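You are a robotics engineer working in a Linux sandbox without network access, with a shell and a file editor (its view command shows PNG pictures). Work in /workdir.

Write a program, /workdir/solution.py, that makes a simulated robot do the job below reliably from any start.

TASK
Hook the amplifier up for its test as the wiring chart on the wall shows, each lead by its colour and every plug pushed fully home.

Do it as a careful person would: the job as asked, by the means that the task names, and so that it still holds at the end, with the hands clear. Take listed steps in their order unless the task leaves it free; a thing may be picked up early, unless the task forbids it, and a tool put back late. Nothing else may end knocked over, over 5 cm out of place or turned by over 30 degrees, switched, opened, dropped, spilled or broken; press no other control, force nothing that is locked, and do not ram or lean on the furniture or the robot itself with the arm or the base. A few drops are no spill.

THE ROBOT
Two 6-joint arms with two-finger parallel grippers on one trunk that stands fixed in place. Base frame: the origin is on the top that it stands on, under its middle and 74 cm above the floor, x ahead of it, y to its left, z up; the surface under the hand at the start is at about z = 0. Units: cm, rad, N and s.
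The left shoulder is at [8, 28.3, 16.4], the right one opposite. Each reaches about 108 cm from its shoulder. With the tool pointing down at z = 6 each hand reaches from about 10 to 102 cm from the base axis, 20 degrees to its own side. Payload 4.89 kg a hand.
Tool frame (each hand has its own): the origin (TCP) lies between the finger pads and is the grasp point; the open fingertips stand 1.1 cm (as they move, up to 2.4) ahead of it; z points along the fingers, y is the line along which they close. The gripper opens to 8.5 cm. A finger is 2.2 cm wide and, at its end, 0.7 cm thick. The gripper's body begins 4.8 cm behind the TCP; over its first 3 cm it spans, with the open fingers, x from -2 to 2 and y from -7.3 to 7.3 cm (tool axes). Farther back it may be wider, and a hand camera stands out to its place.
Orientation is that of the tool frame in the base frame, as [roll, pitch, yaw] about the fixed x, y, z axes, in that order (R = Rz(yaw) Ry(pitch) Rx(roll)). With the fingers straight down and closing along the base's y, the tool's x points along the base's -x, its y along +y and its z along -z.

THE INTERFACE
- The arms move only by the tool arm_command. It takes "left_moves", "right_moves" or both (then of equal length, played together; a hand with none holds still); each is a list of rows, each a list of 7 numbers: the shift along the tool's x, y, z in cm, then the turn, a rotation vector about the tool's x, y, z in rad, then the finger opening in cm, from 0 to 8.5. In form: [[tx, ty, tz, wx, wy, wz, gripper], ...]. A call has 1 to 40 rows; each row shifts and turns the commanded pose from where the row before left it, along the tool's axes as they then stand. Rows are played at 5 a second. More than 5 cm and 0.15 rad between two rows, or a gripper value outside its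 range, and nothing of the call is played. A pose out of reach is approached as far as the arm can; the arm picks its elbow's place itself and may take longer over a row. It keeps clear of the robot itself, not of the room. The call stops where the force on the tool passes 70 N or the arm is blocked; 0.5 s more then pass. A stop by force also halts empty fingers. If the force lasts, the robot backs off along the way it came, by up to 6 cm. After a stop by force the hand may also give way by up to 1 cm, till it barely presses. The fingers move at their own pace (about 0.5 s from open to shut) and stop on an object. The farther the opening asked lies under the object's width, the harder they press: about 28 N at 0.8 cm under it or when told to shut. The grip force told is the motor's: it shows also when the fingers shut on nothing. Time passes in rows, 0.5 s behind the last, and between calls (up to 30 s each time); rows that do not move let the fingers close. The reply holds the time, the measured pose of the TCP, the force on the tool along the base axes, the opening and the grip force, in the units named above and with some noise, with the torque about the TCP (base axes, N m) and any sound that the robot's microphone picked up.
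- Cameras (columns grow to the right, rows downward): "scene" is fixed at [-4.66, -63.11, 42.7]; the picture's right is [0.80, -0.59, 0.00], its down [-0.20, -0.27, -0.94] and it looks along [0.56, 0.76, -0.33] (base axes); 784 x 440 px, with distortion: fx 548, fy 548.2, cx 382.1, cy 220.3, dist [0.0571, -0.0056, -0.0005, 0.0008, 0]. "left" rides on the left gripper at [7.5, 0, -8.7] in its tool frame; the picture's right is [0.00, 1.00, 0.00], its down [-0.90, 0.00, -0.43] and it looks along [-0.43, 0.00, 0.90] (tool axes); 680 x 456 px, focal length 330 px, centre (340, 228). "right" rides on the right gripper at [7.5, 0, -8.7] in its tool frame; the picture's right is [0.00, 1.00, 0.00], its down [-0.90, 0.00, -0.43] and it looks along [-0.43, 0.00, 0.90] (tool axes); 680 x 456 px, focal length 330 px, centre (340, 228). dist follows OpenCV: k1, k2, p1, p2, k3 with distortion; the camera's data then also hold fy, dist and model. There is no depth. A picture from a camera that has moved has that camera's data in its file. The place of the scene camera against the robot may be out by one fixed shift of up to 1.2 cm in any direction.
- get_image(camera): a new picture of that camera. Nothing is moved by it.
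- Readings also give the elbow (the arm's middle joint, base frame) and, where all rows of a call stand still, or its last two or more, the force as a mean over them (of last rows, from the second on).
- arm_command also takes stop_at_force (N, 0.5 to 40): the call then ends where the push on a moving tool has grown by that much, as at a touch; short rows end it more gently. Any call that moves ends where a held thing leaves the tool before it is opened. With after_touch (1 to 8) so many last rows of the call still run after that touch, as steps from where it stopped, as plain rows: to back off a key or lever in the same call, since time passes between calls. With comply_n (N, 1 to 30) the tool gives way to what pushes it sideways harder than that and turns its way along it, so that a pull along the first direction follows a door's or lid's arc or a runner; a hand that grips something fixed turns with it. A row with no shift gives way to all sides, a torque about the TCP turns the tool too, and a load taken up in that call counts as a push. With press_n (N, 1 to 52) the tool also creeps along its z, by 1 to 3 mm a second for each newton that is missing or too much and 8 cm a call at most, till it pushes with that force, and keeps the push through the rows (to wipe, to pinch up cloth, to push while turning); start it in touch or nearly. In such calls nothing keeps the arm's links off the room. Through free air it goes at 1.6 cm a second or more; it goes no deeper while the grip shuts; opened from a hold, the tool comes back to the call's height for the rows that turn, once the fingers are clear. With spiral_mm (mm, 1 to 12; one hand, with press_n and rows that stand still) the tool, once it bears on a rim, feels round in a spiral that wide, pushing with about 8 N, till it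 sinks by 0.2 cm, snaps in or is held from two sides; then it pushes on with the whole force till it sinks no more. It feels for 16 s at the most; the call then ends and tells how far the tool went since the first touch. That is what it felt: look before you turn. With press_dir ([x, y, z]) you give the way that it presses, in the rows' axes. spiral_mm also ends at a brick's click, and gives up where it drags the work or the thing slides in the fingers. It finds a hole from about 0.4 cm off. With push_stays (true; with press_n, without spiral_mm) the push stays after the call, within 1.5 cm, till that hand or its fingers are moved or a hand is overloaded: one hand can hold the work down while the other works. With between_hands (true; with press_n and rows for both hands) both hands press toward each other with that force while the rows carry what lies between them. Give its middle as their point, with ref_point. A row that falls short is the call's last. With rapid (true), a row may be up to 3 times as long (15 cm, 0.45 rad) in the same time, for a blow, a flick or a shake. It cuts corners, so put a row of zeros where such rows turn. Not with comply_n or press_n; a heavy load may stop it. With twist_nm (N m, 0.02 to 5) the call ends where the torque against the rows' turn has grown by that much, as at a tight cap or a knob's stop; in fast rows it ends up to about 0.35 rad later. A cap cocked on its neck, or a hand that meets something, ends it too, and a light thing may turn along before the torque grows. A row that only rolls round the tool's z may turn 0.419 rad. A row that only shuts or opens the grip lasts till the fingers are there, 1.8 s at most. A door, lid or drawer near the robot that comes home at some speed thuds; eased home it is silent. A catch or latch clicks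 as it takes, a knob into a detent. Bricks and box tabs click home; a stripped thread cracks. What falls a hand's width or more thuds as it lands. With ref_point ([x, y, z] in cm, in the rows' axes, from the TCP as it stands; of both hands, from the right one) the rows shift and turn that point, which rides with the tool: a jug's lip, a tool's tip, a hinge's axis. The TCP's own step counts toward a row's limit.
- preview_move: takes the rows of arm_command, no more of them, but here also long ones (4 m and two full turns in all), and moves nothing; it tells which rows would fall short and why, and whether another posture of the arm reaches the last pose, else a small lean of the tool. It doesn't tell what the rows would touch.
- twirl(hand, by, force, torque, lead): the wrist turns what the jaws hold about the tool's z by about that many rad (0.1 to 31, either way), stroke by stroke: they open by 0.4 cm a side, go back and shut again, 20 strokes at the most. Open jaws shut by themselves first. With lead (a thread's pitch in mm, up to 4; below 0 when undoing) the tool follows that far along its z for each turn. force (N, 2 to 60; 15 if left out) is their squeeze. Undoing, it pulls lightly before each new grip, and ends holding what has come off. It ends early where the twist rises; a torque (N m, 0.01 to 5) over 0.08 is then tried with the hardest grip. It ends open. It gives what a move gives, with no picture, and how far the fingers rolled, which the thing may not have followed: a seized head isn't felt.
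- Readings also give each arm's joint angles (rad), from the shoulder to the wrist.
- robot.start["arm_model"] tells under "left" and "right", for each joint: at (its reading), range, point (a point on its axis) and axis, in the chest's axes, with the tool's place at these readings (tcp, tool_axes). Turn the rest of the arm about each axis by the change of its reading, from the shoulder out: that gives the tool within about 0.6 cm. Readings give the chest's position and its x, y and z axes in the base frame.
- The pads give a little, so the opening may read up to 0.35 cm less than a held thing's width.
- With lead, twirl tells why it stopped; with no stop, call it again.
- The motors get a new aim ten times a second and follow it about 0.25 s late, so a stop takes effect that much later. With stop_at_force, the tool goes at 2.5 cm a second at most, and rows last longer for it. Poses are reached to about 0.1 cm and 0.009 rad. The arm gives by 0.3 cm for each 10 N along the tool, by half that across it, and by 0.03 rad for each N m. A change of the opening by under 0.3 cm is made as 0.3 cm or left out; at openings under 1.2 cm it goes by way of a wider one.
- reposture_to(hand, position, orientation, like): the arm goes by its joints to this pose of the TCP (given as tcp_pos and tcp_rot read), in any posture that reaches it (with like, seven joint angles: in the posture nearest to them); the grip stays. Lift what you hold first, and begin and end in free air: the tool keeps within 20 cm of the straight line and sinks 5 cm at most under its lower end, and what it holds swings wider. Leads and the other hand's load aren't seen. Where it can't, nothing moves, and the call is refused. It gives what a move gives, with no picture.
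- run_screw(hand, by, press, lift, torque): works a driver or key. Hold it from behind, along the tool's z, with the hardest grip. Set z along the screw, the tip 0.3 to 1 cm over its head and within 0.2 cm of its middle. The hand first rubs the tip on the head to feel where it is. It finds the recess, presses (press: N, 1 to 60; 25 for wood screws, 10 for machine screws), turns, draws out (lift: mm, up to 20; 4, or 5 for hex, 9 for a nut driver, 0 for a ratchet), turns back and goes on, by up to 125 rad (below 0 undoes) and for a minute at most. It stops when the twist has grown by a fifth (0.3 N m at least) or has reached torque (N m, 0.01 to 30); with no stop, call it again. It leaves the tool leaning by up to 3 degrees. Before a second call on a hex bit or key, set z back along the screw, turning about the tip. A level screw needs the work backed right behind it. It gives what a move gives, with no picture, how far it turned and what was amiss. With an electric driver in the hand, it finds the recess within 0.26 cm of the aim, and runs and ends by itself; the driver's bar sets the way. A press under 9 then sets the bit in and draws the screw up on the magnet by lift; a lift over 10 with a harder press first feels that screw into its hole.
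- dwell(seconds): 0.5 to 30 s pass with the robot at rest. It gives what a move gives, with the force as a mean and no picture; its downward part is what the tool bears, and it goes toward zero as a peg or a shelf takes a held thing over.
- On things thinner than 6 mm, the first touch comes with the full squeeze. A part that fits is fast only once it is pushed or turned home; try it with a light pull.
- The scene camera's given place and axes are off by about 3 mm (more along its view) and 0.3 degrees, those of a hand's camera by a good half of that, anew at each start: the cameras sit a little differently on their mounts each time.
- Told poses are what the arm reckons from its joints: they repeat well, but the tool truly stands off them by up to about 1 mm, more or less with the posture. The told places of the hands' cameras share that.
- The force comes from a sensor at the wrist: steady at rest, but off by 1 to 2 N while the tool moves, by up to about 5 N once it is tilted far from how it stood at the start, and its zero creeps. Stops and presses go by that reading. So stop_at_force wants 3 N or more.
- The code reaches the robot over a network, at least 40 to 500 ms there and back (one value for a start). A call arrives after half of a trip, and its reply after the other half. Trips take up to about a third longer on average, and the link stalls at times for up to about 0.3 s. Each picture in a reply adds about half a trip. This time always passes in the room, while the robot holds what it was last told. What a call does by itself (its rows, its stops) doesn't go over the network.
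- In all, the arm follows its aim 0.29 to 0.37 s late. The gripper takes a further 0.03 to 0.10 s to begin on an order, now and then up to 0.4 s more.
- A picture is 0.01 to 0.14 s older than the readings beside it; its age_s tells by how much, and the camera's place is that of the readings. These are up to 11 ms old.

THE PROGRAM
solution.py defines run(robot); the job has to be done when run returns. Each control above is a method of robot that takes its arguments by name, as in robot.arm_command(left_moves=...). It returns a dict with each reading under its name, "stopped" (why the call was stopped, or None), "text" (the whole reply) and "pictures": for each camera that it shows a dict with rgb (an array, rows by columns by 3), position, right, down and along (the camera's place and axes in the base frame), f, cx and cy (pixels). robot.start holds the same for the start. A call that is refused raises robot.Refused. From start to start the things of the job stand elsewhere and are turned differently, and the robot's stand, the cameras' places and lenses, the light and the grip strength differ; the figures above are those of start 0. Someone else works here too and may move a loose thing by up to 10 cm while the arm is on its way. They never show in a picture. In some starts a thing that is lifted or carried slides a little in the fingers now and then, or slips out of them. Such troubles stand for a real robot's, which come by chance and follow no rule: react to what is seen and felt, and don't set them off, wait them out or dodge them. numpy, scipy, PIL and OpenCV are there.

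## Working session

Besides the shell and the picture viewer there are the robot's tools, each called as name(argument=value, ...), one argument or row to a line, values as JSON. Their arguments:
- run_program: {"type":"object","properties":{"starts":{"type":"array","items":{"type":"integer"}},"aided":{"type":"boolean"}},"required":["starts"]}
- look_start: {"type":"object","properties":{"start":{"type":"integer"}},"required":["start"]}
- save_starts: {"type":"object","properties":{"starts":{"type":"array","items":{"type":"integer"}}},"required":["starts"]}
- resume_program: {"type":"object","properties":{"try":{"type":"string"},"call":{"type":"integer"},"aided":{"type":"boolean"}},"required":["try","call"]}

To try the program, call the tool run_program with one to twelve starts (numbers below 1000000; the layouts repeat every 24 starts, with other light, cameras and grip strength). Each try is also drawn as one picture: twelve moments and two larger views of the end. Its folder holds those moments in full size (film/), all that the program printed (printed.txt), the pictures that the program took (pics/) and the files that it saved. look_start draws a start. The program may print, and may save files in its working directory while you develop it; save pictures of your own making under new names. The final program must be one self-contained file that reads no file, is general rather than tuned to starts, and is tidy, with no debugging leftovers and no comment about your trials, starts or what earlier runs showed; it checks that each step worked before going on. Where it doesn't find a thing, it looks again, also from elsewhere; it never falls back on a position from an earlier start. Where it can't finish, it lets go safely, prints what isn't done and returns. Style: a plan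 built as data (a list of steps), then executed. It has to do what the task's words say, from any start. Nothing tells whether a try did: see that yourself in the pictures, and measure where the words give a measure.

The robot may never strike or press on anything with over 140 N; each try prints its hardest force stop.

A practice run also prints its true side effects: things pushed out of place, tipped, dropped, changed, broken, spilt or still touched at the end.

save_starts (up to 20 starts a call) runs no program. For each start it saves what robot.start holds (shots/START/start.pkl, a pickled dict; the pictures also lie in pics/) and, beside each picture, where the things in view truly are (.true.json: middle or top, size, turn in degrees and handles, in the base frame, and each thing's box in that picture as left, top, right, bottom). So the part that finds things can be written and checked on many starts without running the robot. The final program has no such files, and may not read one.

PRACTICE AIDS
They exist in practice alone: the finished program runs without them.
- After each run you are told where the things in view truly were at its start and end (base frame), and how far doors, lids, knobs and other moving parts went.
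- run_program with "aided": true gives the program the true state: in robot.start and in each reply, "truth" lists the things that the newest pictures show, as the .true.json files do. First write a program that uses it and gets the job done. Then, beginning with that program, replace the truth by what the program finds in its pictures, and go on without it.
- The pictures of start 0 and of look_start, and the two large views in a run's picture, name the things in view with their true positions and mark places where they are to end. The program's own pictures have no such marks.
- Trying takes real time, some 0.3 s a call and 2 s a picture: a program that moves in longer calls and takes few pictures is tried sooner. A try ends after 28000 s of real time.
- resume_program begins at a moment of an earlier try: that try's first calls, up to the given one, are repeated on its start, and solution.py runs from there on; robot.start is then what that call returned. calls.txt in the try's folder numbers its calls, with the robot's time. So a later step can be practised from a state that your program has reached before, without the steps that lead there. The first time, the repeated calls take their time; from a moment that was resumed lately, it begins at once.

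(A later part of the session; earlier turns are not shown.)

```bash
cd /workdir; cat src/a_head.py src/b_see.py
```

```text
"""Hook the amplifier up as the wiring chart shows.

The left hand does the work and the right one is parked. A hand pose is the array
[x, y, z, heading, tilt, roll] (cm, rad): with all angles zero the fingers point down and
close along y; heading turns about the vertical, tilt swings the fingertips ahead along the
heading and roll swings them to its left.
"""
import copy
import itertools
from collections import Counter
from contextlib import contextmanager, suppress
from dataclasses import dataclass, replace
from functools import cached_property, partial

import cv2
import numpy as np
from scipy import ndimage
from scipy.optimize import least_squares
from scipy.spatial.transform import Rotation

# Plugs (cm): radius of the body and length of the pin, by the colour of the lead.
PLUGS = {"blue": (0.75, 2.9), "green": (0.75, 2.9), "black": (0.6, 0.9),
         "white": (0.6, 1.3), "red": (0.6, 1.3), "yellow": (0.6, 1.3)}
BODY, SLEEVE = 2.9, 1.0
CORD, CORD_WIDTH = 36.0, 0.45

# Sockets from left to right, on the chart as on the bench, with the height of their housings.
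SOCKETS = [("LEFT IN", 12.8), ("TONE L", 9.4), ("TONE R", 9.4), ("SPK L", 9.4), ("IN L", 9.4),
           ("IN R", 9.4), ("DC IN", 9.4), ("MON", 9.4), ("SPK R", 9.4), ("12 V OUT", 9.4),
           ("LEVEL IN", 12.8), ("RIGHT IN", 12.8)]
RING_RADII = (0.42, 1.03)
RING_HEIGHT = 4.0       # first guess; the survey measures it
ROW_LENGTH = 82.0       # the housings stand within this of the side wall
BACK_WALL = 27.0        # behind the housings' fronts

# The robot.
DOWN = np.diag([-1.0, 1.0, -1.0])
CAMERA_AT = np.array([7.5, 0.0, -8.7])
CAMERA_AXES = np.array([[0.0, -0.903, -0.43], [1.0, 0.0, 0.0], [0.0, -0.43, 0.903]])
FROM_ABOVE = np.array([0.0, -0.18, 0.0])    # tool angles at which the free rows look straight down
FREE_ROWS = 252         # picture rows that the fingers never cover
PARKED = np.array([[40.0, -40.0, 40.0, -0.4, 0.0, 0.0], [27.0, -80.0, 38.0, -1.0, 0.0, 0.0]])
# Views of the sockets: how far from the wall to aim, the tool's heading, tilt and roll, the distance.
SURVEY = [(14, 0.5, 0.45, 0.0, 27), (22, 0.0, 0.3, 0.35, 24), (34, -0.4, 0.55, 0.0, 26),
          (44, 0.5, 0.7, -0.2, 24), (56, 0.0, 0.35, 0.0, 22), (70, -0.5, 0.65, 0.1, 24),
          (68, 0.4, 0.5, 0.0, 28)]
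# Rounds of looking for plugs: how far before the housings, from how far, and the least score.
CLEARLY = 0.42
SEARCH = [(13, 34, CLEARLY), (22, 28, CLEARLY), (6, 24, 0.36)]
# Tries at carrying a plug: how much higher than usual, and the tug (N) at which to stop.
CARRYING = [(0.0, 9.0), (7.0, 11.0), (2.0, 13.0)]
TUG = 12.0              # N at which the empty hand stops once there are leads that can catch it
GIVE = np.array([0.0, 0.014, 0.022])     # cm for each N of sideways force on a plug going in
FIRM = 18.0             # N with which a plug is pushed on after its snap
TRIES, ROUNDS = 5, 4    # of each step, and of the whole plan
ROLLS = np.arange(0, 0.62, 0.06)        # about a plug's axis, to keep the wrist off the side wall
HANDY = 3.0             # a hold that costs no more is taken without looking for other ways
PAD = 2.2               # a finger's width
TIP_HEIGHT = 0.06       # of the fingertips over the bench at a grasp
SLACK = 1.1             # the fingers open by so much more than a plug is thick
TRAVEL_HEIGHT = 6.0     # fingertips stay over this, clear of seated plugs and their cords


class Setback(Exception):
    """A step did not work out; the hand is free and the step may be tried again."""


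# ---------------------------------------------------------------- geometry

def tool_axes(pose):
    """Rotation matrices of one or many poses."""
    pose = np.asarray(pose, float)
    angles = np.stack([pose[..., 3], pose[..., 5], -pose[..., 4]], -1).reshape(-1, 3)
    turn = Rotation.from_euler("ZXY", angles).as_matrix() @ DOWN
    return turn.reshape(pose.shape[:-1] + (3, 3))


def poses_with(point_in_tool, at, angles):
    """Poses with these angles that bring a point of the tool to a place."""
    poses = np.concatenate([np.zeros_like(angles, float), angles], -1)
    poses[..., :3] = at - np.einsum("...ij,...j->...i", tool_axes(poses), point_in_tool)
    return poses


def shifted(pose, shift):
    return np.asarray(pose, float) + np.concatenate([shift, np.zeros_like(shift)], -1)


def level(heading):
    """Level unit vectors along the headings."""
    heading = np.asarray(heading, float)
    return np.stack([np.cos(heading), np.sin(heading), np.zeros_like(heading)], -1)


def bearing(vectors):
    return np.arctan2(vectors[..., 1], vectors[..., 0])


def nearest(points, point):
    return np.linalg.norm(points - point, axis=-1).min()


def wrapped(angle):
    return (angle + np.pi) % (2 * np.pi) - np.pi


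def grid(*axes):
    """All combinations of the axes' values, one in each row."""
    return np.stack(np.meshgrid(*axes, indexing="ij"), -1).reshape(-1, len(axes)).astype(float)


def plane(xs, ys, zs):
    """Points of a plane, as rows by columns by 3; one of the three is a single number."""
    return np.stack(np.meshgrid(xs, ys, zs, indexing="ij"), -1).squeeze()


def fingertip(opening):
    """How far the fingertips stand ahead of the TCP."""
    return np.sqrt(5.75 ** 2 - (opening / 2 - 0.57) ** 2) - 3.3


def hand_outline(opening):
    """Points on the outside of the gripper and its camera, in the tool frame."""
    half, tip = opening / 2, fingertip(opening)
    knuckle = 6.4 + 0.07 * opening
    side = [(x, y, tip - back) for back in (0.0, 0.9, 1.8, 2.7, 3.6) for x in (-1.1, 0.0, 1.1)
            for y in (half, half + 0.75 + 0.22 * back)]
    linkage = ((half + 1.0, tip - 4.2), (half + 3.0, tip - 4.6), (half + 3.3, tip - 5.5),
               ((half + 3.3 + knuckle) / 2, -4.8), (knuckle, -6.2), (knuckle, -7.5), (5.5, -9.5))
    side += [(x * (2.0 if y < 4.5 else 1.6), y, z) for x in (-1, 1) for y, z in linkage]
    side += [(x, 1.4, z) for x in (-2.0, 2.0) for z in (-3.5, -5.0, -6.5, -8.0)]
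    side += [(4.0 * np.cos(a), 4.0 * np.sin(a), z) for a in np.linspace(0, np.pi, 5)
             for z in (-9.8, -12.0, -15.0)]
    side += [(x, 2.2, z) for x in (-3.5, -5.7) for z in (-8.4, -10.3, -12.3)]
    side += [(x, 1.6, z) for x, z in ((6.5, -9.3), (8.8, -8.2), (10.0, -10.8), (7.5, -12.0))]
    side = np.array(side)
    return np.vstack([side, side * [1, -1, 1]])


def placed(outline, poses):
    """Points of the tool frame in the base frame, at each pose."""
    return poses[..., None, :3] + outline @ np.swapaxes(tool_axes(poses), -1, -2)


class Room:
    """What the left arm has to keep clear of: bench, walls, housings, seated plugs, itself."""

    def __init__(self, start):
        joints = np.array(start["arm_model"]["left"]["point"]) + start["chest position"]
        self.shoulder = joints[0]
        self.upper_offset = np.linalg.norm(joints[1] - joints[0])
        self.wall = self.face = None
        self.sockets = None     # their centres, once surveyed
        self.seated = {}        # socket index -> colour

    def arm(self, poses):
        """Balls (centres, radii) of the arm's root and of its outer links; and what is in reach."""
        upper, fore, across, wrist_link, hand_link = 42.5, 39.2, 12.7, 10.0, 24.2
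        along = tool_axes(poses)[:, :, 2]
        wrist3 = poses[:, :3] - hand_link * along
        out = wrist3 - self.shoulder
        span = np.hypot(out[:, 0], out[:, 1])
        pan = np.arctan2(out[:, 1], out[:, 0]) + np.arcsin(np.minimum(1, (across + 0.7) / span))
        ahead, right, up = level(pan), level(pan - np.pi / 2), np.array([0.0, 0.0, 1.0])
        link = np.cross(right, along)
        bend = np.linalg.norm(link, axis=1)
        link /= bend[:, None]
        wrist2 = wrist3 - wrist_link * link
        wrist1 = wrist2 - across * right
        far, high = np.sum((wrist1 - self.shoulder) * ahead, 1), wrist1[:, 2] - self.shoulder[2]
        reach = np.hypot(far, high)
        opening = np.clip((upper ** 2 + reach ** 2 - fore ** 2) / (2 * upper * reach), -1, 1)
        rise = (np.arctan2(high, far) + np.arccos(opening))[:, None]
        raised = upper * (np.cos(rise) * ahead + np.sin(rise) * up)
        elbow = self.shoulder + 0.7 * right + raised
        root = [(self.shoulder + 0 * right + up * z, r) for z, r in ((-12, 7.5), (-6, 6.2), (2, 6.2))]
        root += [(self.shoulder + right * s, 6.2) for s in (5, 10, 16)]
        root += [(self.shoulder + right * self.upper_offset + raised * s, 5.3)
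                 for s in (0.1, 0.2, 0.3, 0.4, 0.5, 0.6)]
        outer = [(wrist1 + right * s, 4.7 if s < 0 else 4.2) for s in (-2.5, 2, 7, 12)]
        outer += [(wrist2 + link * s, 4.2) for s in (-2, 2, 6, 10)]
        outer += [(wrist3 + along * s, 4.2) for s in (-2, 3, 8)]
        able = ((span > across + 4) & (bend > 0.4) & (reach > 14.5) & (reach < upper + fore - 2)
                & (rise[:, 0] < np.radians(175)) & (np.abs(poses[:, 3]) < 2.75))
        return [(np.stack([c for c, _ in balls], 1), np.array([r for _, r in balls]))
                for balls in (root, outer, [(elbow, 5.6)])] + [able]

    def without(self, socket):
        """The room as it would be with that socket empty."""
        room = copy.copy(self)
        room.seated = {index: colour for index, colour in self.seated.items() if index != socket}
        return room

    def distance(self, points):
        """How far points are from the walls, the housings and the seated plugs."""
        x, y, z = np.moveaxis(points, -1, 0)
        gap = np.minimum(self.wall - y, self.face + BACK_WALL - x)
        if self.sockets is None:
            return np.minimum(gap, np.maximum(self.face - x, z - max(h for _, h in SOCKETS)))
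        for index, (centre, (_, height)) in enumerate(zip(self.sockets, SOCKETS)):
            aside = np.abs(y - centre[1])
            gap = np.minimum(gap, np.maximum(np.maximum(centre[0] - x, z - height), aside - 5.0))
            if index in self.seated:
                before = centre[0] - x - BODY
                radius = np.interp(before, [0, SLEEVE, SLEEVE + 3], [PLUGS[self.seated[index]][0], 0.25, -0.2])
                off = np.hypot(aside, np.maximum(z - centre[2], 0)) - radius
                gap = np.minimum(gap, np.where(before < SLEEVE + 3, off, np.inf))
        return gap

    def margin(self, poses, outline, floor=-0.5):
        """Room to spare at each pose: below 0 it must not be taken, from 1 on it is ample."""
        poses = np.atleast_2d(poses)
        (root, root_r), (outer, outer_r), (elbow, elbow_r), able = self.arm(poses)
        hand = placed(outline, poses)
        own = np.linalg.norm(outer[:, :, None] - root[:, None], axis=-1) - outer_r[:, None] - root_r
        own_hand = np.linalg.norm(hand[:, ::3, None] - root[:, None], axis=-1) - root_r
        spare = np.min([(self.distance(outer) - outer_r).min(1) - 0.6,
                        (self.distance(elbow) - elbow_r).min(1) - 1.0,
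                        (self.distance(hand).min(1) - 0.2) / 0.4,
                        (own.min((1, 2)) - 1.2) / 2.0,
                        (own_hand.min((1, 2)) - 1.5) / 3.5], 0)
        return np.where(able & (hand[..., 2].min(1) >= floor), spare, -10.0)

    def line_margin(self, starts, ends, outline, floor=-0.5, samples=12):
        """The least margin along straight ways between poses."""
        starts, ends = np.broadcast_arrays(np.atleast_2d(starts), np.atleast_2d(ends))
        share = np.linspace(0, 1, samples + 1)[1:, None, None]
        way = (starts + share * (ends - starts)).reshape(-1, 6)
        return self.margin(way, outline, floor).reshape(samples, -1).min(0)

    def routes(self, start, goal, outline):
        """Ways from start to goal as lists of poses: the straight one, then ever wider detours."""
        ends = np.array([start, goal])
        floor = min(TRAVEL_HEIGHT, placed(outline, ends)[..., 2].min()) - 0.5
        need = min(0.7, self.margin(ends, outline).min() - 0.15)
        if self.line_margin(start, goal, outline, floor, 24)[0] >= need:
            yield [goal]
        draw = np.random.default_rng(0)
        for size in (0.5, 1.0, 1.5, 2.5, 4.0):
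            detour = (draw.normal(size=(120, 6)) * [2.5, 2.5, 2, 0.15, 0.1, 0.1] + [1, -2, 1.5, 0, 0, 0]) * size
            share = draw.uniform(0.05, 0.95, (120, 1))
            vias = start + share * (goal - start) + detour
            vias = vias[np.argsort(np.linalg.norm(detour * [1, 1, 1, 8, 15, 15], axis=1))]
            for via in vias[self.margin(vias, outline, floor) > 1]:
                if self.line_margin([start, via], [via, goal], outline, floor, 18).min() >= need:
                    yield [via, goal]
                    break


# ---------------------------------------------------------------- moving

class Hand:
    """One arm with its gripper, moved along straight lines between poses."""

    def __init__(self, robot, name):
        self.robot, self.name = robot, name
        self.grip = 8.5         # the opening asked for
        self.snaps = 0          # how many have been heard
        self.note(robot.start)

    def note(self, reply):
        turn = Rotation.from_euler("xyz", reply[self.name + "_tcp_rot"]).as_matrix()
        heading, roll, pitch = Rotation.from_matrix(turn @ DOWN).as_euler("ZXY")
        self.pose = np.array([*reply[self.name + "_tcp_pos"], heading, -pitch, roll])
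        self.opening = reply[self.name + "_opening"]
        self.force = np.array(reply[self.name + "_force"])
        return reply

    def play(self, rows, **options):
        reply = self.robot.arm_command(**{self.name + "_moves": rows}, **options)
        self.snaps += any(line.startswith("heard") and "snap" in line for line in reply["text"].splitlines())
        return self.note(reply)

    def rows(self, way):
        """The command rows that lead from each pose of a way to the next."""
        axes = tool_axes(way)
        shifts = np.einsum("nji,nj->ni", axes[:-1], np.diff(way[:, :3], axis=0))
        turns = Rotation.from_matrix(axes[:-1].transpose(0, 2, 1) @ axes[1:]).as_rotvec()
        return [row + [float(self.grip)] for row in np.hstack([shifts, turns]).tolist()]

    def way(self, goals, step, turn=0.11):
        """Poses from here straight through the goals, at most step cm and turn rad apart."""
        way = [self.pose]
        for goal in np.atleast_2d(goals):
            change = goal - way[-1]
            count = int(max(np.linalg.norm(change[:3]) / step, np.linalg.norm(change[3:]) / turn)) + 1
            way += list(way[-1] + np.linspace(0, 1, count + 1)[1:, None] * change)
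        return np.array(way)

    def can_reach(self, goals):
        rows = self.rows(self.way(goals, 15.0, 0.5))
        return "fall short" not in self.robot.preview_move(**{self.name + "_moves": rows})["text"]

    def move(self, goals, step=4.0, **options):
        """Go straight through one or more poses, till the end or a stop."""
        way = self.way(goals, step)
        for first in range(0, len(way) - 1, 40):
            reply = self.play(self.rows(way[first:first + 41]), **options)
            if reply["stopped"]:
                break
        return reply

    def stand(self, rows=1, **options):
        return self.play([[0.0] * 6 + [float(self.grip)]] * rows, **options)

    def nudge(self, shift, angles=None):
        """Shift the commanded pose, and make up for what a load has turned the hand from these angles."""
        goal = np.concatenate([self.pose[:3] + shift, self.pose[3:] if angles is None else angles])
        return self.play(self.rows(np.array([self.pose, goal])))

        self.grip = opening
        return self.stand()

    def is_at(self, goal):
        error = np.abs(self.pose - goal)
        return error[:3].max() < 0.4 and error[3:].max() < 0.04


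# ---------------------------------------------------------------- seeing

class View:
    """A hand camera's picture, with the camera's place corrected by the mount's shift and turn."""

    def __init__(self, picture, mount):
        self.picture = picture
        self.rgb = picture["rgb"]
        told = np.column_stack([picture["right"], picture["down"], picture["along"]])
        self.eye = np.asarray(picture["position"]) + told @ mount[:3]
        self.axes = told @ Rotation.from_rotvec(mount[3:]).as_matrix()
        self.centre = np.array([picture["cx"], picture["cy"]]) - 0.5

    def pixels(self, points):
        seen = (points - self.eye) @ self.axes
        return self.centre + self.picture["f"] * seen[..., :2] / np.maximum(seen[..., 2:], 0.1)

    def sees(self, points):
        u, v = np.moveaxis(self.pixels(points), -1, 0)
        return (u > 1) & (u < self.rgb.shape[1] - 2) & (v > 1) & (v < FREE_ROWS)

    def colours(self, points):
        """The picture's colours at a rows by columns array of points."""
        where = self.pixels(points).astype(np.float32)
        return cv2.remap(self.rgb.astype(np.float32), where, None, cv2.INTER_LINEAR,
                         borderMode=cv2.BORDER_REPLICATE)


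def tones(colours, ground):
    """Brightness, red over green and green over blue, as log ratios to the ground's colour."""
    red, green, blue = np.moveaxis(np.log(colours + 4) - np.log(ground + 4), -1, 0)
    return (red + green + blue) / 3, red - green, green - blue


def ramp(value, low, high):
    return np.clip((value - low) / (high - low), 0, 1)


def bench_ends(view, axis):
    """Where the bare bench ends, ahead of the camera (axis 0) or to its left (axis 1); or None."""
    step = 0.1
    xs = view.eye[0] + np.arange(-4, 3 if axis else 32, step)
    ys = view.eye[1] + np.arange(-12, 36 if axis else 6, step)
    points = plane(xs, ys, 0.0)
    colours = cv2.GaussianBlur(view.colours(points), (0, 0), 1.5)
    near = view.sees(points) & (np.linalg.norm(points[..., :2] - view.eye[:2], axis=-1) < 8)
    light, red, yellow = tones(colours, np.median(colours[near], 0))
    cooler = np.median(-red - yellow + 0.1 * ramp(np.abs(light), 0.35, 0.6), 1 - axis)
    beyond = ndimage.binary_opening(ndimage.median_filter(cooler, 9) > 0.08, np.ones(40))
    places = (xs, ys)[axis]
    ends = places[beyond & (places > view.eye[axis])]
    return ends[0] if len(ends) else None


def find_rings(view, face, wall):
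    """Centres of the sockets' light rings in a view, as points on the plane x = face."""
    step = 0.06
    ys, zs = np.arange(wall - ROW_LENGTH - 10, wall, step), np.arange(0.5, 7.5, step)
    points = plane(face, ys, zs)
    radius = np.hypot(*np.mgrid[-21:22, -21:22]) * step
    ring = (radius > RING_RADII[0]) & (radius < RING_RADII[1])
    ring = cv2.GaussianBlur(ring.astype(np.float32), (0, 0), 1.5)
    match = cv2.matchTemplate(view.colours(points).mean(-1), ring, cv2.TM_CCOEFF_NORMED)
    whole = ndimage.minimum_filter(view.sees(points), 43)[21:-21, 21:-21]
    peaks = (match == ndimage.maximum_filter(match, 41)) & (match > 0.72) & whole
    centres = []
    for i, j in np.argwhere(peaks[1:-1, 1:-1]) + 1:
        fine = [0.5 * (a - c) / (a - 2 * b + c) for a, b, c in (match[i - 1:i + 2, j], match[i, j - 1:j + 2])]
        centres.append([face, ys[i + 21] + fine[0] * step, zs[j + 21] + fine[1] * step])
    return np.array(centres).reshape(-1, 3)


def fit_sockets(views, face, wall):
    """The sockets' centres and the camera's mount, from several views of the rings; or None."""
    sightings = []
    for index, view in enumerate(views):
        rings = find_rings(view, face, wall)
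        if len(rings) >= 2:
            rings = rings[np.abs(rings[:, 2] - np.median(rings[:, 2])) < 0.6]
            sightings += [(ring[1], index, *view.pixels(ring)) for ring in rings]
    if not sightings:
        return None
    sightings = np.array(sorted(sightings, reverse=True))
    groups = np.split(sightings, np.flatnonzero(-np.diff(sightings[:, 0]) > 1.8) + 1)
    groups = [group for group in groups if len(group) >= 2]
    if len(groups) != len(SOCKETS):
        return None
    socket = np.concatenate([np.full(len(group), i) for i, group in enumerate(groups)])
    sightings = np.vstack(groups)

    def centres(values):
        x, slant, z, ys = values[6], values[7], values[8], values[9:]
        return np.column_stack([x + slant * (ys - ys.mean()), ys, np.full(len(ys), z)])

    def misses(values):
        where = centres(values)[socket]
        out = [values[:3] / 0.4, values[3:6] / 0.008]
        for index, view in enumerate(views):
            mine = sightings[:, 1] == index
            out.append((View(view.picture, values[:6]).pixels(where[mine]) - sightings[mine, 2:]).ravel())
        return np.concatenate(out)

    guess = np.concatenate([np.zeros(6), [face, 0.0, RING_HEIGHT], [group[:, 0].mean() for group in groups]])
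    fit = least_squares(misses, guess, loss="soft_l1", x_scale="jac")
    if np.median(np.abs(fit.fun)) > 1.0:
        return None
    return centres(fit.x), fit.x[:6]


def chart_lines(view, x, middle):
    """The colour of the line that leaves each socket of the chart, from left to right; or None."""
    step = 0.1
    points = plane(x, np.arange(middle + 45, middle - 45, -step), np.arange(50, 15, -step))
    colours, seen = view.colours(points).transpose(1, 0, 2), view.sees(points).T
    shade = np.log(colours.mean(-1) + 4) - np.log(np.percentile(colours.mean(-1)[seen], 70) + 4)
    boxes = ndimage.binary_opening((shade < -0.35) & seen, np.ones((7, 13)))
    widths = boxes.sum(1)
    if widths.max() < 20 / step:
        return None
    band = np.flatnonzero(widths > 0.4 * widths.max())
    columns = np.flatnonzero(boxes[band].any(0))
    inside = slice(columns[0], columns[-1])
    votes = []
    for row in range(band[-1], band[-1] + int(5 / step)):
        strip = ndimage.gaussian_filter1d(colours[row:row + 8, inside].mean(0), 1.2, axis=0)
        light, red, yellow = tones(strip, ndimage.percentile_filter(strip, 70, (61, 1)))
        inked = ndimage.binary_closing(np.hypot(red, yellow) - light > 0.07, np.ones(6))
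        middles = [(line.start + line.stop) // 2 for (line,) in ndimage.find_objects(ndimage.label(inked)[0])]
        names = [ink_name(light[at], red[at], yellow[at]) for at in middles]
        if sorted(names) == sorted(2 * list(PLUGS)):
            votes.append(tuple(names))
    best = max(set(votes), key=votes.count, default=None)
    return best if votes.count(best) >= 3 else None


def ink_name(light, red, yellow):
    """The name of a line's colour on white paper."""
    if np.hypot(red, yellow) < 0.15 + 0.1 * abs(light):
        return "black" if light < -0.55 else "white"
    hues = {"red": 0, "yellow": 80, "green": 160, "blue": 230}
    return min(hues, key=lambda name: abs(wrapped(np.arctan2(yellow, red) - np.radians(hues[name]))))
```

```bash
cd /workdir; cat src/c_plugs.py
```

```text
def profile(ahead, radius):
    """The radius of a plug's body, sleeve and cord, so far ahead of its front."""
    return np.interp(ahead + BODY, [-SLEEVE - 0.1, -SLEEVE + 0.1, -0.07, 0.07], [CORD_WIDTH / 2, 0.3, 0.42, radius])


@dataclass(eq=False)
class Plug:
    """A loose plug: the middle of its body's front end, and the way that it points."""
    colour: str
    front: np.ndarray
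    heading: float
    score: float
    bench: object           # the map in which it was seen

    def points(self, ahead):
        """Points of its axis, so far ahead of its front."""
        return self.front + np.multiply.outer(ahead, level(self.heading))

    @property
    def middle(self):
        return self.points(-BODY / 2)

    @cached_property
    def course(self):
        """Points 0.5 cm apart from the plug's middle along its cord, as far as that can be followed."""
        like = cv2.GaussianBlur(self.bench.likeness[self.colour], (0, 0), 1.2)
        course, heading = list(self.points(-BODY / 2 - np.arange(6) * 0.5)), self.heading + np.pi
        bends = np.linspace(-0.3, 0.3, 31)
        while len(course) < 50:
            arcs = course[-1] + np.cumsum(0.5 * level(heading + np.outer(bends, np.arange(1, 6))), 1)
            fit = self.bench.at(like, arcs) @ [0.3, 0.25, 0.2, 0.15, 0.1] - 0.4 * bends ** 2
            if fit.max() < 0.2:
                break
            course.append(arcs[np.argmax(fit), 0])
            heading += bends[np.argmax(fit)]
        return np.array(course)

    @cached_property
    def surroundings(self):
        """The map of all that lies about, apart from this plug and the near part of its cord."""
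        bench, (radius, pin) = self.bench, PLUGS[self.colour]
        own = bench.stroke(self.points([-0.4, 0.4 - BODY]), 2 * radius + 0.7) | bench.stroke(self.course, 1.1)
        metal = bench.stroke(self.points([0.0, pin]), 1.3)
        layers = [like * ~(own & (name == self.colour) | metal & (name in ("white", "black")))
                  for name, like in bench.likeness.items()]
        return np.max(layers + [0.15 * ~bench.seen], 0)


class BenchMap:
    """A view laid flat at some height over the bench: how much each spot looks like each lead."""
    STEP = 0.08

    def __init__(self, view, room, height=0.7):
        self.view, self.height = view, height
        self.corner = np.array([12.0, max(view.eye[1] - 30, room.wall - ROW_LENGTH - 8)])
        points = plane(np.arange(self.corner[0], room.face - 0.2, self.STEP),
                       np.arange(self.corner[1], min(view.eye[1] + 30, room.wall - 1), self.STEP), height)
        self.seen = view.sees(points)
        colours = cv2.GaussianBlur(view.colours(points), (0, 0), 0.8)
        wood = np.where(self.seen[::8, ::8, None], colours[::8, ::8], np.median(colours[self.seen], 0))
        wood = cv2.resize(ndimage.median_filter(wood, (13, 13, 1)), colours.shape[1::-1])
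        light, red, yellow = tones(colours, wood)
        cool, grey = -red - yellow, ramp(np.hypot(red, yellow), 0.65, 0.45)
        blue = ramp(cool, 0.55, 0.95) * ramp(-yellow, 0.2, 0.4)
        green = ramp(-red, 0.35, 0.65) * ramp(yellow, -0.15, 0.1)
        grey *= 1 - ndimage.maximum_filter(np.maximum(blue, green), 7)      # their blurred edges look grey
        likeness = {"blue": blue, "green": green, "red": ramp(red, 0.3, 0.6),
                    "yellow": ramp(yellow, 0.35, 0.7) * ramp(red, -0.6, -0.35),
                    "white": ramp(light, 0.2, 0.5) * ramp(cool, 0.04, 0.16) * grey,
                    "black": ramp(-ndimage.grey_opening(light, 9), 0.15, 0.45) * ramp(cool, 0.06, 0.2) * grey}
        self.likeness = {name: like * self.seen for name, like in likeness.items()}
        self.covered = np.max(list(self.likeness.values()), 0)

    def at(self, layer, points, outside=0.0):
        where = (points[..., :2] - self.corner) / self.STEP
        return ndimage.map_coordinates(layer, np.moveaxis(where, -1, 0), order=1, cval=outside)

    def stroke(self, points, width):
        """The spots within a broad line through the points."""
        cells = np.round((points[:, :2] - self.corner) / self.STEP).astype(np.int32)[:, ::-1].copy()
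        blank = np.zeros(self.seen.shape, np.uint8)
        return cv2.polylines(blank, [cells], False, 1, round(width / self.STEP)) > 0

    def clutter(self, layer, places, headings, length, width):
        """The area (cm2) that a layer covers in oblongs round the places; their sides count by half."""
        along, across = grid(np.arange(-length / 2, length / 2, 0.2) + 0.1,
                             np.arange(-width / 2 - 0.3, width / 2 + 0.3, 0.1) + 0.05).T
        headings = np.asarray(headings)[..., None]
        points = (places[..., None, :] + along[:, None] * level(headings)
                  + across[:, None] * level(headings + np.pi / 2))
        return 0.02 * self.at(layer, points, 0.15) @ ramp(np.abs(across) - width / 2, 0.3, -0.3)

    def match(self, colour, guesses):
        """How well a plug's shape fits at each guess (x, y of the body's middle, and heading)."""
        radius, pin = PLUGS[colour]
        ahead, aside = grid(np.arange(-5.4, pin + 1.4, 0.16), np.arange(-1.2, 1.21, 0.12)).T
        outside = np.maximum(np.abs(aside) - profile(ahead, radius), ahead)
        inner = ramp(outside, 0.06, -0.06)
        metal = (ahead > 0) & (ahead < pin + 0.2) & (np.abs(aside) < 0.3) & (colour in ("white", "black"))
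        rim = (1 - inner) * ((outside < 0.45) | (ahead > 0) & (np.abs(aside) < 0.4)) * ~metal
        ahead, aside, inner, rim = np.array([ahead, aside, inner, rim])[:, inner + rim > 0]
        cos, sin = np.cos(guesses[:, 2:]), np.sin(guesses[:, 2:])
        ahead = ahead + BODY / 2
        points = guesses[:, None, :2] + np.stack([ahead * cos - aside * sin, ahead * sin + aside * cos], -1)
        own = self.at(self.likeness[colour], points)
        covered = self.at(self.covered, points)
        return ((0.7 * own + 0.8 * covered - 0.5) @ inner - own @ rim) / inner.sum()

    def plugs(self, colour):
        """What looks like plugs of a colour, the clearest first."""
        blobs = cv2.GaussianBlur(self.likeness[colour], (0, 0), 0.5 / self.STEP)
        peaks = np.argwhere((blobs == ndimage.maximum_filter(blobs, 15)) & (blobs > 0.3))
        found = []
        for seed in peaks[np.argsort(-blobs[tuple(peaks.T)])][:10] * self.STEP + self.corner:
            heading, slide = grid(np.arange(0, 2 * np.pi, np.pi / 15), np.arange(-1.2, 1.3, 0.3)).T
            guesses = np.column_stack([seed + slide[:, None] * level(heading)[:, :2], heading])
            for size in (0.2, 0.1, 0.05, 0.025, 0.0):
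                scores = self.match(colour, guesses) - 0.15 * ramp(np.cos(guesses[:, 2]), 0, -0.7)
                guesses = guesses[np.argmax(scores)] + grid(*[[-1, 0, 1]] * 2, [-0.5, 0, 0.5]) * size
            x, y, heading = guesses[0]
            front, eye = np.array([x, y, self.height]) + BODY / 2 * level(heading), self.view.eye
            front = eye + (front - eye) * (eye[2] - PLUGS[colour][0]) / (eye[2] - self.height)
            found.append(Plug(colour, front, wrapped(heading), scores.max(), self))
        plugs = []
        for plug in sorted(found, key=lambda plug: -plug.score):
            if plug.score > 0.1 and all(nearest(other.points(np.arange(-6, 1.1, 0.5)), plug.middle) > 0.9
                                        for other in plugs):
                plugs.append(plug)
        return plugs

    def cord(self, colour):
        """Places along a lead's cord, and its direction at each."""
        like = self.likeness[colour]
        cells = np.argwhere(like[::3, ::3] > 0.6) * 3
        places = np.column_stack([cells * self.STEP + self.corner, np.full(len(cells), CORD_WIDTH / 2)])
        headings = np.arange(-np.pi / 2, np.pi / 2, np.pi / 16)
        lines = places[:, None, None] + np.linspace(-1.5, 1.5, 11)[:, None] * level(headings)[:, None]
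        beside = 0.65 * level(headings + np.pi / 2)[:, None]
        fit = (self.at(like, lines) - self.at(like, lines + beside) - self.at(like, lines - beside)).mean(-1)
        clear = fit.max(1) > 0.65
        return places[clear], headings[fit[clear].argmax(1)]

    def standoff(self, colour, socket):
        """How far a plug stands off its socket, told by its shoulder; None if no plug is seen there."""
        radius, pin = PLUGS[colour]
        xs, gaps = np.arange(-BODY - pin - 2.5, -0.9, 0.04), np.arange(-0.4, pin, 0.04)
        widths = 0.05 * self.at(self.likeness[colour], socket + plane(xs, np.arange(-1.1, 1.11, 0.05), 0.0)).sum(1)
        ahead = xs + gaps[:, None]
        used = (ahead > -BODY - SLEEVE - 0.7) & (ahead < -0.9)
        excess = widths - 2 * profile(ahead, radius)
        excess -= np.clip(np.average(excess, 1, used), -0.15, 0.25)[:, None]
        misfit = np.average(np.abs(excess), 1, used)
        return gaps[np.argmin(misfit)] if misfit.min() < 0.15 else None

    def shows(self, plug, inset=0.0):
        """Whether a plug's place is in sight, and from steeply enough above."""
        eye = self.view.eye
        return (self.view.sees(plug.points([0.5 + inset, -BODY - SLEEVE - inset])).all()
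                and abs(plug.middle[1] - eye[1]) < 0.62 * eye[2] - inset)
```

```bash
cd /workdir; cat src/c_plugs2.py
```

```text
# ---------------------------------------------------------------- choosing what to do

@dataclass
class Hold:
    """A way to take a plug, or its cord, and to leave it elsewhere."""
    plug: Plug                  # None where it is hidden
    take: np.ndarray            # the pose at which the fingers shut
    opening: float              # of the fingers till then
    width: float                # of what they shut on
    front: np.ndarray           # of the plug's body in the tool frame; None on a cord
    cost: float
    leave: np.ndarray = None    # the pose at which they open

    def outline(self):
        """The gripper, with the pin if it holds a plug."""
        if self.front is None:
            return hand_outline(self.width)
        tip = self.front + PLUGS[self.plug.colour][1] * np.array([-np.cos(self.take[4]), 0, np.sin(self.take[4])])
        return np.vstack([hand_outline(self.width), tip])


def cheapest(holds):
    return sorted(holds, key=lambda hold: hold.cost)


def raised(pose, outline, extra=0.0):
    """The pose moved straight up to the height of travel."""
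    lowest = placed(outline, pose)[..., 2].min(-1)
    return shifted(pose, np.multiply.outer(np.maximum(TRAVEL_HEIGHT + 0.5 + extra - lowest, 0), [0, 0, 1]))


def tightness(room, poses, outline):
    """The cost of coming down to each pose: 0 with ample room, endless without any."""
    spare = np.minimum(room.margin(poses, outline), room.margin(raised(poses, outline), outline))
    return np.where(spare > 0, 1.5 * ramp(spare, 1, 0), np.inf)


def astride(places, angles, outline):
    """Poses with the fingertips just over the bench on both sides of the places, and the places' tool z."""
    poses = poses_with(np.zeros(3), places, angles)
    along = tool_axes(poses)[:, :, 2]
    depth = (placed(outline, poses)[..., 2].min(1) - TIP_HEIGHT) / along[:, 2]
    return shifted(poses, -depth[:, None] * along), depth


def in_the_way(plug, room, places, headings, opening):
    """The cost of what else the fingers would meet; near the housings cords hang high, where they are wider."""
    near, wide = (plug.bench.clutter(plug.surroundings, places, headings, PAD + 0.3, opening + fingers)
                  for fingers in (1.4, 3.0))
    return 7 * near + 2 * (wide - near) * ramp(places[..., 0], room.face - 12, room.face - 8)


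def holds_on(plug, room):
    """The ways in which the arm can take a plug, the best first."""
    holds = []
    for askew in (0.0, 0.2, -0.2, 0.4, -0.4, 0.6, -0.6, 0.8, -0.8):
        if sum(hold.cost < 0.5 + 3 * askew ** 2 and hold.take[4] > 0 for hold in holds) < 3:
            holds += holds_askew(plug, room, askew)
    return cheapest(holds)


def holds_askew(plug, room, askew):
    """Holds with the hand turned against the plug; the shutting fingers turn it straight."""
    width, heading = 2 * PLUGS[plug.colour][0], wrapped(plug.heading + askew)
    opening = width / np.cos(askew) + PAD * np.tan(abs(askew)) + SLACK
    outline = hand_outline(opening)
    tilt, roll, back = grid(np.arange(-8, 9) * 0.085, np.arange(-1, 4) * 0.075, [1.5, 1.85, 2.2]).T
    poses, depth = astride(plug.points(-back), np.column_stack([heading + 0 * tilt, tilt, roll]), outline)
    fronts = np.column_stack([-back * np.cos(tilt), 0 * back, depth + back * np.sin(tilt)])
    body = back[:, None] - np.arange(0.05, BODY, 0.1)
    on_pads = ((np.abs(body * np.cos(tilt[:, None])) < PAD / 2)
               & (depth[:, None] + body * np.sin(tilt[:, None]) < fingertip(width) - 0.12))
    pinched = 0.1 * on_pads.sum(1)
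    cost = (3 * askew ** 2 + 3 * (tilt - 0.1) ** 2 + 12 * roll ** 2 + 0.8 * (PAD - pinched) + 0.5 * abs(back - 1.85)
            + in_the_way(plug, room, plug.points(-back), heading, opening))
    tip_swing = (back + PLUGS[plug.colour][1]) * (np.cos(heading) - np.cos(plug.heading))
    usable = (pinched >= 0.5) & (tip_swing < max(room.face - 0.2 - plug.points(PLUGS[plug.colour][1])[0], 0.01))
    cost[usable] += tightness(room, poses[usable], outline)
    return [Hold(plug, poses[i], opening, width, fronts[i], cost[i]) for i in np.flatnonzero(usable & (cost < np.inf))]


def into_socket(holds, room, socket):
    """Those of the holds that can bring the plug into a socket, the best first."""
    fitting, tried = [], {}
    for hold in cheapest(holds)[:400]:
        key = tuple(hold.front.round(1))
        if key not in tried:
            outline = hand_outline(hold.width + SLACK)
            home = poses_with(hold.front, room.sockets[socket], grid([0], [hold.take[4]], ROLLS))
            before = shifted(home, [-PLUGS[hold.plug.colour][1] - 1, 0, 0])
            cost = np.maximum(tightness(room, home, outline), tightness(room, before, outline)) + ROLLS
            tried[key] = home[np.argmin(cost)], cost.min()
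        home, cost = tried[key]
        if cost < np.inf:
            fitting.append(replace(hold, leave=home, cost=hold.cost + cost))
    return cheapest(fitting)


def loops(room, sockets):
    """Likely courses of a lead that is seated in two sockets: leaning left, even and leaning right."""
    left, right = room.sockets[sockets] - [BODY + SLEEVE, 0, 0]
    share, reach = np.linspace(0, 1, 60), np.arange(3.0, 40.0, 0.5)[:, None]
    y = left[1] + (right[1] - left[1]) * share ** 2 * (3 - 2 * share)
    plugs = np.vstack([end + np.outer(np.arange(BODY + SLEEVE), [1, 0, 0]) for end in (left, right)])
    courses = []
    for lean in (-1.2, 0.0, 1.2):
        x = left[0] - 3 * reach * share * (1 - share) * (1 + lean * (share - 0.5))
        lengths = np.hypot(np.diff(x), np.diff(y)).sum(1)
        courses.append(np.vstack([plugs, np.column_stack([x[np.argmin(abs(lengths - CORD))], y, 0 * y])]))
    return np.array(courses)


def chance_covered(middles, courses):
    """How likely a lead on one of these courses would bar the fingers from plugs at these places."""
    apart = (np.asarray(middles)[..., None, None, :2] - courses[..., :2]) * [0.8, 1.0]
    return ramp(np.linalg.norm(apart, axis=-1).min(-1), 3.0, 1.9).mean(-1)


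def place_costs(plug, room, middles, headings):
    """How awkward it would be to take the plug from each of these places."""
    crowded = plug.bench.clutter(plug.surroundings, middles, headings, 4.5, 5.4)
    angles = np.column_stack([headings, np.full((len(headings), 2), [0.17, 0.0])])
    outline = hand_outline(2 * PLUGS[plug.colour][0] + SLACK)
    spare = room.margin(poses_with([0, 0, fingertip(2.0) - 0.4], middles, angles), outline)
    return 2.0 * crowded + 5 * ramp(spare, 1, -2) + 0.5 * np.abs(headings)


def onto_bench(holds, room, unwelcome):
    """Those of the holds that can lay the plug in a free and handy place, the best first."""
    if not holds:
        return []
    plug = holds[0].plug
    x, y, heading = grid(np.arange(room.face - 22, room.face - PLUGS[plug.colour][1] - 2.8),
                         plug.middle[1] + np.arange(-14, 14.1, 0.7), np.array([0, 0.6]) * plug.heading).T
    middles = np.column_stack([x, y, np.full(len(x), plug.middle[2])])
    way = np.linalg.norm(middles - plug.middle, axis=1)
    merit = place_costs(plug, room, middles, heading) + unwelcome(middles) + 0.1 * way + 2 * (way < 2)
    spots = np.argsort(merit)[:25]
    fitting = []
    for hold in holds[:12]:
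        angles = np.column_stack([heading[spots], np.full((len(spots), 2), [hold.take[4], 0])])
        laid = poses_with(hold.front, middles[spots] + BODY / 2 * level(heading[spots]) + [0, 0, 0.1], angles)
        cost = merit[spots] + tightness(room, laid, hand_outline(hold.width + SLACK))
        if cost.min() < np.inf:
            fitting.append(replace(hold, leave=laid[np.argmin(cost)], cost=hold.cost + cost.min()))
    return cheapest(fitting)


def by_the_cord(plug, room, unwelcome):
    """Ways to draw a plug to a free place by its cord, the best first."""
    course, opening = plug.course, CORD_WIDTH + SLACK
    outline = hand_outline(opening)
    holds = []
    for index in range(8, min(len(course) - 1, 36), 2):
        place = course[index] * [1, 1, 0] + [0, 0, CORD_WIDTH / 2]
        away = bearing(course[index + 1] - course[index - 1])
        askew, flip, tilt, roll = grid([-0.6, -0.3, 0, 0.3, 0.6], [0, np.pi], [-0.2, 0, 0.2, 0.4], [0, 0.1]).T
        headings = wrapped(away + flip + askew)
        poses, _ = astride(place, np.column_stack([headings, tilt, roll]), outline)
        cost = (2 * askew ** 2 + 3 * tilt ** 2 + 4 * roll + 0.3 * np.abs(headings) + tightness(room, poses, outline)
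                + in_the_way(plug, room, place, headings, opening))
        take, cost = poses[np.argmin(cost)], cost.min() + 0.03 * index
        for swing in np.arange(-0.8, 0.9, 0.4) if cost < np.inf else ():
            # The plug runs along its cord's course, and then along the hand's.
            pulls = np.arange(0.5, 15.1, 0.5)[:, None] * level(away + swing)
            track = np.vstack([course[:index + 1], course[index] + pulls])
            steps = np.arange(5, len(pulls), 2)
            leave = shifted(take, pulls[steps] + [0, 0, 0.7])
            met = plug.bench.clutter(plug.surroundings, course[index] + pulls, away + swing, 0.6, 2.2)
            total = (place_costs(plug, room, track[steps], bearing(track[steps - 2] - track[steps + 2]))
                     + np.maximum.accumulate(tightness(room, leave, outline))
                     + 2.5 * np.cumsum(np.maximum(met - 0.25, 0))[steps]
                     + unwelcome(track[steps]) + 0.05 * steps + 1.0 * abs(swing))
            if total.min() < np.inf:
                holds.append(Hold(plug, take, opening, CORD_WIDTH, None, cost + total.min(), leave[np.argmin(total)]))
    return cheapest(holds)


def out_by_the_cord(bench, room, colour, remoteness, height):
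    """Ways to lift a cord, with the fingertips at this height, and lay it down farther from the housings."""
    places, headings = bench.cord(colour)
    if not len(places):
        return []
    opening = CORD_WIDTH + 1.3 * SLACK
    outline = hand_outline(opening)
    others = np.max([like for name, like in bench.likeness.items() if name != colour], 0)
    cost = (remoteness(places) + 5 * bench.clutter(others, places, headings, PAD + 0.3, opening + 1.4)
            + 0.1 * np.linalg.norm(places[:, :2] - bench.view.eye[:2], axis=1))
    anchors = room.sockets[[socket for socket, seated in room.seated.items() if seated == colour]]
    askew, tilt = grid([-0.5, 0, 0.5], [0, 0.2, 0.4]).T
    pulls = grid(np.arange(-15, -4.9, 2), np.arange(-12, 12.1, 2), [0])
    holds = []
    for index in np.argsort(cost + 50 * (room.distance(places) < 1.5))[:240:4]:
        place = places[index]
        takes = astride(place, np.column_stack([headings[index] + askew, tilt, 0 * tilt]), outline)[0]
        taking = 2 * askew ** 2 + 2 * tilt ** 2 + tightness(room, takes, outline)
        take = takes[np.argmin(taking)]
        stretch = sum(np.linalg.norm(place + pulls - anchor, axis=1) - np.linalg.norm(place - anchor)
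                      for anchor in anchors)
        laying = (tightness(room, shifted(take, pulls), outline) + 0.25 * pulls[:, 0] + 0.05 * np.abs(pulls[:, 1])
                  + 0.5 * np.maximum(stretch, 0))
        if taking.min() + laying.min() < np.inf:
            holds.append(Hold(None, shifted(take, [0, 0, height]), opening, CORD_WIDTH, None,
                              cost[index] + taking.min() + laying.min(),
                              shifted(take, pulls[np.argmin(laying)] + [0, 0, 2.0])))
    return cheapest(holds)
```

```bash
cd /workdir; sed -n 1,260p src/d_job.py
```

```text
# ---------------------------------------------------------------- the job

class Job:
    """What is known of the bench, and the steps that the plan is made of."""

    def __init__(self, robot):
        self.robot = robot
        self.hand = Hand(robot, "left")
        self.room = Room(robot.start)
        self.mount = np.zeros(6)
        self.chart = None       # the lead's colour for each socket
        self.order = []         # in which the leads are connected
        self.loose = []         # the loose plugs as last seen
        self.home = set()       # the sockets whose plugs have snapped home
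        self.doubtful = set()   # the sockets whose plugs do not look so
        self.misses = []        # where the fingers have failed to take hold
        self.fruitless = 0      # how many goes at a plug there have been since one went in
        self.heights = itertools.cycle([0.0, 1.8])      # of the fingertips, for cords that may hang or lie

    def travel(self, goal, outline=None, **options):
        """Go to a pose through free air."""
        hand = self.hand
        outline = hand_outline(hand.opening) if outline is None else outline
        if self.room.seated:
            options.setdefault("stop_at_force", TUG)
        for route in self.room.routes(hand.pose, goal, outline):
            if hand.can_reach(route):
                if hand.move(route, **options)["stopped"]:
                    self.give_way(outline)
                if not hand.is_at(goal):
                    raise Setback("the arm was held up on its way")
                return
        raise Setback("no clear way for the arm")

    def edge(self, shift, outline, step=1.0):
        """Move gently by a shift, or by as much of it as there is room for."""
        way = shifted(self.hand.pose, np.outer(np.linspace(0, 1, 20), shift))
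        spare = np.minimum.accumulate(self.room.margin(way, outline))
        self.hand.move(way[spare >= min(spare[0], 0)][-1], step, stop_at_force=6)

    def give_way(self, outline):
        """Follow a cord's pull a little and sink, so that it goes slack and falls off the hand."""
        hand = self.hand
        high = placed(outline, hand.pose)[:, 2].min() - TRAVEL_HEIGHT - 0.5
        self.edge(3.5 * level(bearing(hand.force)) - [0, 0, np.clip(high, 0, 6)], outline)

    def picture(self):
        return View(self.robot.get_image(camera="left")["pictures"]["left"], self.mount)

    def look_at(self, target, angles, distance):
        """A picture of the target from about this distance, with about these tool angles."""
        choices = grid(np.arange(-0.6, 0.7, 0.3), np.arange(-0.45, 0.31, 0.15), np.arange(-0.15, 0.7, 0.15),
                       [0, 4, 8], [-0.5, -0.25, 0, 0.25, 0.5])
        choices = choices[np.argsort(choices ** 2 @ [1, 6, 6, 0.01, 3.5])]
        aim = np.column_stack([choices[:, 4], np.full(len(choices), -0.27), np.ones(len(choices))])
        aim *= ((distance + choices[:, 3]) / np.linalg.norm(aim, axis=1))[:, None]
        poses = poses_with(CAMERA_AT + aim @ CAMERA_AXES.T, target, angles + choices[:, :3])
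        for batch in np.array_split(poses, 20):
            for pose in batch[self.room.margin(batch, hand_outline(self.hand.opening), TRAVEL_HEIGHT + 1) > 1][:2]:
                try:
                    self.travel(pose)
                    return self.picture()
                except Setback:
                    continue
        raise Setback("no place to look from")

    def park(self):
        right = Hand(self.robot, "right")
        right.move(PARKED)
        if not right.is_at(PARKED[-1]):
            raise Setback("the right arm is not out of the way")

    def find_bench(self):
        """Find the side wall and the housings' fronts, from up where the hand starts."""
        view = self.picture()
        face, edge = bench_ends(view, 0), bench_ends(view, 1)
        if face is None or edge is None:
            self.hand.move(shifted(self.hand.pose, [0, -4, 2]))
            raise Setback("the ends of the bench are not in sight")
        self.room.face, self.room.wall = face + 0.2, edge + 0.8

    def survey(self):
        """Find the sockets, and with them how the camera sits on the hand."""
        room = self.room
        views = [self.look_at([room.face, room.wall - aside, RING_HEIGHT], angles, distance)
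                 for aside, *angles, distance in SURVEY]
        found = fit_sockets(views, room.face, room.wall)
        if found is None:
            raise Setback("the sockets were not all found")
        room.sockets, self.mount = found
        room.face = room.sockets[:, 0].mean()

    def read_chart(self):
        room = self.room
        x, middle = room.face + BACK_WALL, room.sockets[:, 1].mean() - 3
        view = self.look_at([x, middle, 30.0], [0.0, 1.25, 0.0], 36)
        self.chart = chart_lines(view, x, middle)
        if self.chart is None:
            raise Setback("the chart could not be read")

    # Loose plugs

    def sockets_of(self, colour):
        return [socket for socket, wanted in enumerate(self.chart) if wanted == colour]

    def free_sockets(self, colour):
        return [socket for socket in self.sockets_of(colour) if socket not in self.room.seated]

    def plugs_of(self, colour):
        return [plug for plug in self.loose if plug.colour == colour]

    def scan(self, place, distance, least):
        """Look down at a place and note which loose plugs lie there now."""
        room = self.room
        bench = BenchMap(self.look_at([*place[:2], 0.0], FROM_ABOVE, distance), room)
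        pixels, loose = bench.view.pixels, []
        for colour in filter(self.free_sockets, PLUGS):
            seated = [pixels(room.sockets[i] - [2, 0, 0]) for i, c in room.seated.items() if c == colour]
            shown = [plug for plug in bench.plugs(colour) if plug.score > least and bench.shows(plug)
                     and all(np.linalg.norm(at - pixels(plug.middle)) > 25 for at in seated)]
            elsewhere = [plug for plug in self.plugs_of(colour) if not bench.shows(plug, 1.0)
                         and all(np.linalg.norm(plug.middle - other.middle) > 2.5 for other in shown)]
            loose += sorted(shown + elsewhere, key=lambda plug: plug.score < CLEARLY)[:2 - len(seated)]
        self.loose = loose
        return bench

    def scans(self, rounds):
        """Look the bench over, the nearest places first."""
        room = self.room
        for back, distance, least in rounds:
            ys = room.sockets[0, 1] - np.arange(0.25 * distance, ROW_LENGTH - 0.25 * distance, 0.8 * distance)
            for y in sorted(ys, key=lambda y: abs(y - self.hand.pose[1])):
                yield self.scan([room.face - back, y], distance, least)

    def search(self, colours, rounds=SEARCH):
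        """Look till these leads' loose plugs are all known, or the rounds are over."""
        for _ in itertools.chain([None], self.scans(rounds)):
            if all(len(self.plugs_of(colour)) >= len(self.free_sockets(colour)) for colour in colours):
                return

    def close_look(self, plug):
        """The plug as it lies now, seen from right above; None if it is not there."""
        for _ in range(3):
            was = plug.middle
            bench = self.scan(plug.points(-BODY - 1.0), 26, min(CLEARLY, max(plug.score - 0.1, 0.28)))
            shown = [other for other in self.plugs_of(plug.colour) if other.bench is bench]
            if not shown:
                break
            plug = min(shown, key=lambda other: np.linalg.norm(other.middle - was))
            if np.linalg.norm(plug.middle - was) < 3.5:
                return plug
        self.loose = [other for other in self.loose if other.colour != plug.colour]
        return None

    def choose_order(self):
        """Order the leads so that few plugs are under other leads when their turn comes."""
        self.search(PLUGS, SEARCH[:2])
        harm = Counter()
        for first, then in itertools.permutations(PLUGS, 2):
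            courses = loops(self.room, self.sockets_of(first))
            left, right = self.room.sockets[self.sockets_of(first), 1]
            for plug in self.plugs_of(then):
                hampered = chance_covered(plug.middle, courses) + 0.4 * (right < plug.middle[1] < left)
                harm[first, then] += hampered * (2.0 if then == "black" else 1.0)   # the hardest to see
            for plug in self.plugs_of(first):
                under = plug.bench.clutter(plug.bench.likeness[then], plug.points(-1.8), plug.heading, 4.0, 4.0)
                harm[first, then] += min(1.2, 2 * under)
        self.order = min(itertools.permutations(PLUGS),
                         key=lambda order: sum(harm[pair] for pair in itertools.combinations(order, 2)))

    def next_pair(self, colour):
        """The plug to be connected next and its socket: the first one is to open the lead's bend."""
        plugs, sockets = sorted(self.plugs_of(colour), key=lambda plug: -plug.middle[1]), self.free_sockets(colour)
        ys = self.room.sockets[sockets, 1]
        if len(plugs) == 1:
            return plugs[0], sockets[np.argmin(abs(ys - plugs[0].middle[1]))]
        spread = [ys[0] - plugs[1].middle[1], plugs[0].middle[1] - ys[1]]
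        side = np.argmin(spread) if min(spread) > 5.5 else np.argmax(spread)
        return plugs[side], sockets[side]

    # Handling

    def let_go(self, opening):
        """Open the fingers and rise to the height of travel, with no cord hanging on."""
        hand, outline = self.hand, hand_outline(opening)
        hand.set_grip(opening)
        for _ in range(3):
            if not hand.move(raised(hand.pose, outline), 2.0, stop_at_force=6)["stopped"]:
                break
            self.give_way(outline)

    def is_holding(self, hold):
        return -0.3 < self.hand.opening - hold.width < 0.15

    def with_misses(self, holds):
        """The holds, with those put back that are like one that has failed."""
        return cheapest(replace(hold, cost=hold.cost + 2.5 * sum(np.linalg.norm(hold.take[:2] - miss) < 1.5
                                                                 for miss in self.misses)) for hold in holds)

    @contextmanager
    def taken(self, holds):
        """Take hold in the first way that the arm can manage; let go and rise afterwards."""
        hand = self.hand
        self.misses.append(holds[0].take[:2])
        for hold in holds[:6]:
            above = raised(hold.take, hand_outline(hold.opening))
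            if hand.can_reach([above, hold.take]):
                break
        else:
            raise Setback("the plug is out of reach")
        hand.grip = hold.opening
        self.travel(above)
        try:
            hand.move(hold.take, 0.5, stop_at_force=8)
            if hand.pose[2] > hold.take[2] + 0.3:
                raise Setback("something is in the fingers' way")
            if np.abs(hand.pose - hold.take)[:3].max() > 0.08:
                hand.move(hold.take)
            hand.set_grip(0.0)
            if not self.is_holding(hold):
                raise Setback("the fingers did not shut on the plug alone")
            self.misses.pop()
            yield hold
        finally:
            self.let_go(hold.width + SLACK)

    def carry(self, hold, goal):
        """Lift the plug and bring it down to a pose; where its cord catches, go by a higher way."""
        hand, outline = self.hand, hold.outline()
        for extra, tug in CARRYING:
            with suppress(Setback):
                hand.move(raised(hand.pose, outline, extra), 2.0, stop_at_force=tug)
                self.travel(raised(goal, outline, extra), outline, stop_at_force=tug)
                hand.move(goal, 1.0, stop_at_force=tug)
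            if not self.is_holding(hold):
                raise Setback("the plug slipped out of the fingers")
            if hand.is_at(goal):
                return
        raise Setback("the lead is caught")

    def draw_out(self, hold):
        """Draw the held plug back if its front lies under something."""
        plug, pin = hold.plug, PLUGS[hold.plug.colour][1]
        if plug.bench.clutter(plug.surroundings, plug.points(pin / 2), plug.heading, pin + 1.6, 2.8) > 0.25:
            self.edge([0, 0, 0.2] - (pin + 1.3) * level(plug.heading), hold.outline(), 0.5)

    def put_back(self, hold):
        """Lay the held plug down where it came from, or failing that as near the bench as it gets."""
        try:
            self.carry(hold, shifted(hold.take, [0, 0, 0.2]))
        except Setback:
            if self.is_holding(hold):
                self.edge([0, 0, hold.take[2] + 0.5 - self.hand.pose[2]], hold.outline())

    @contextmanager
    def lifted(self, holds):
        """Take a plug in order to carry it, and put it back if that comes to nothing."""
        with self.taken(holds) as hold:
```

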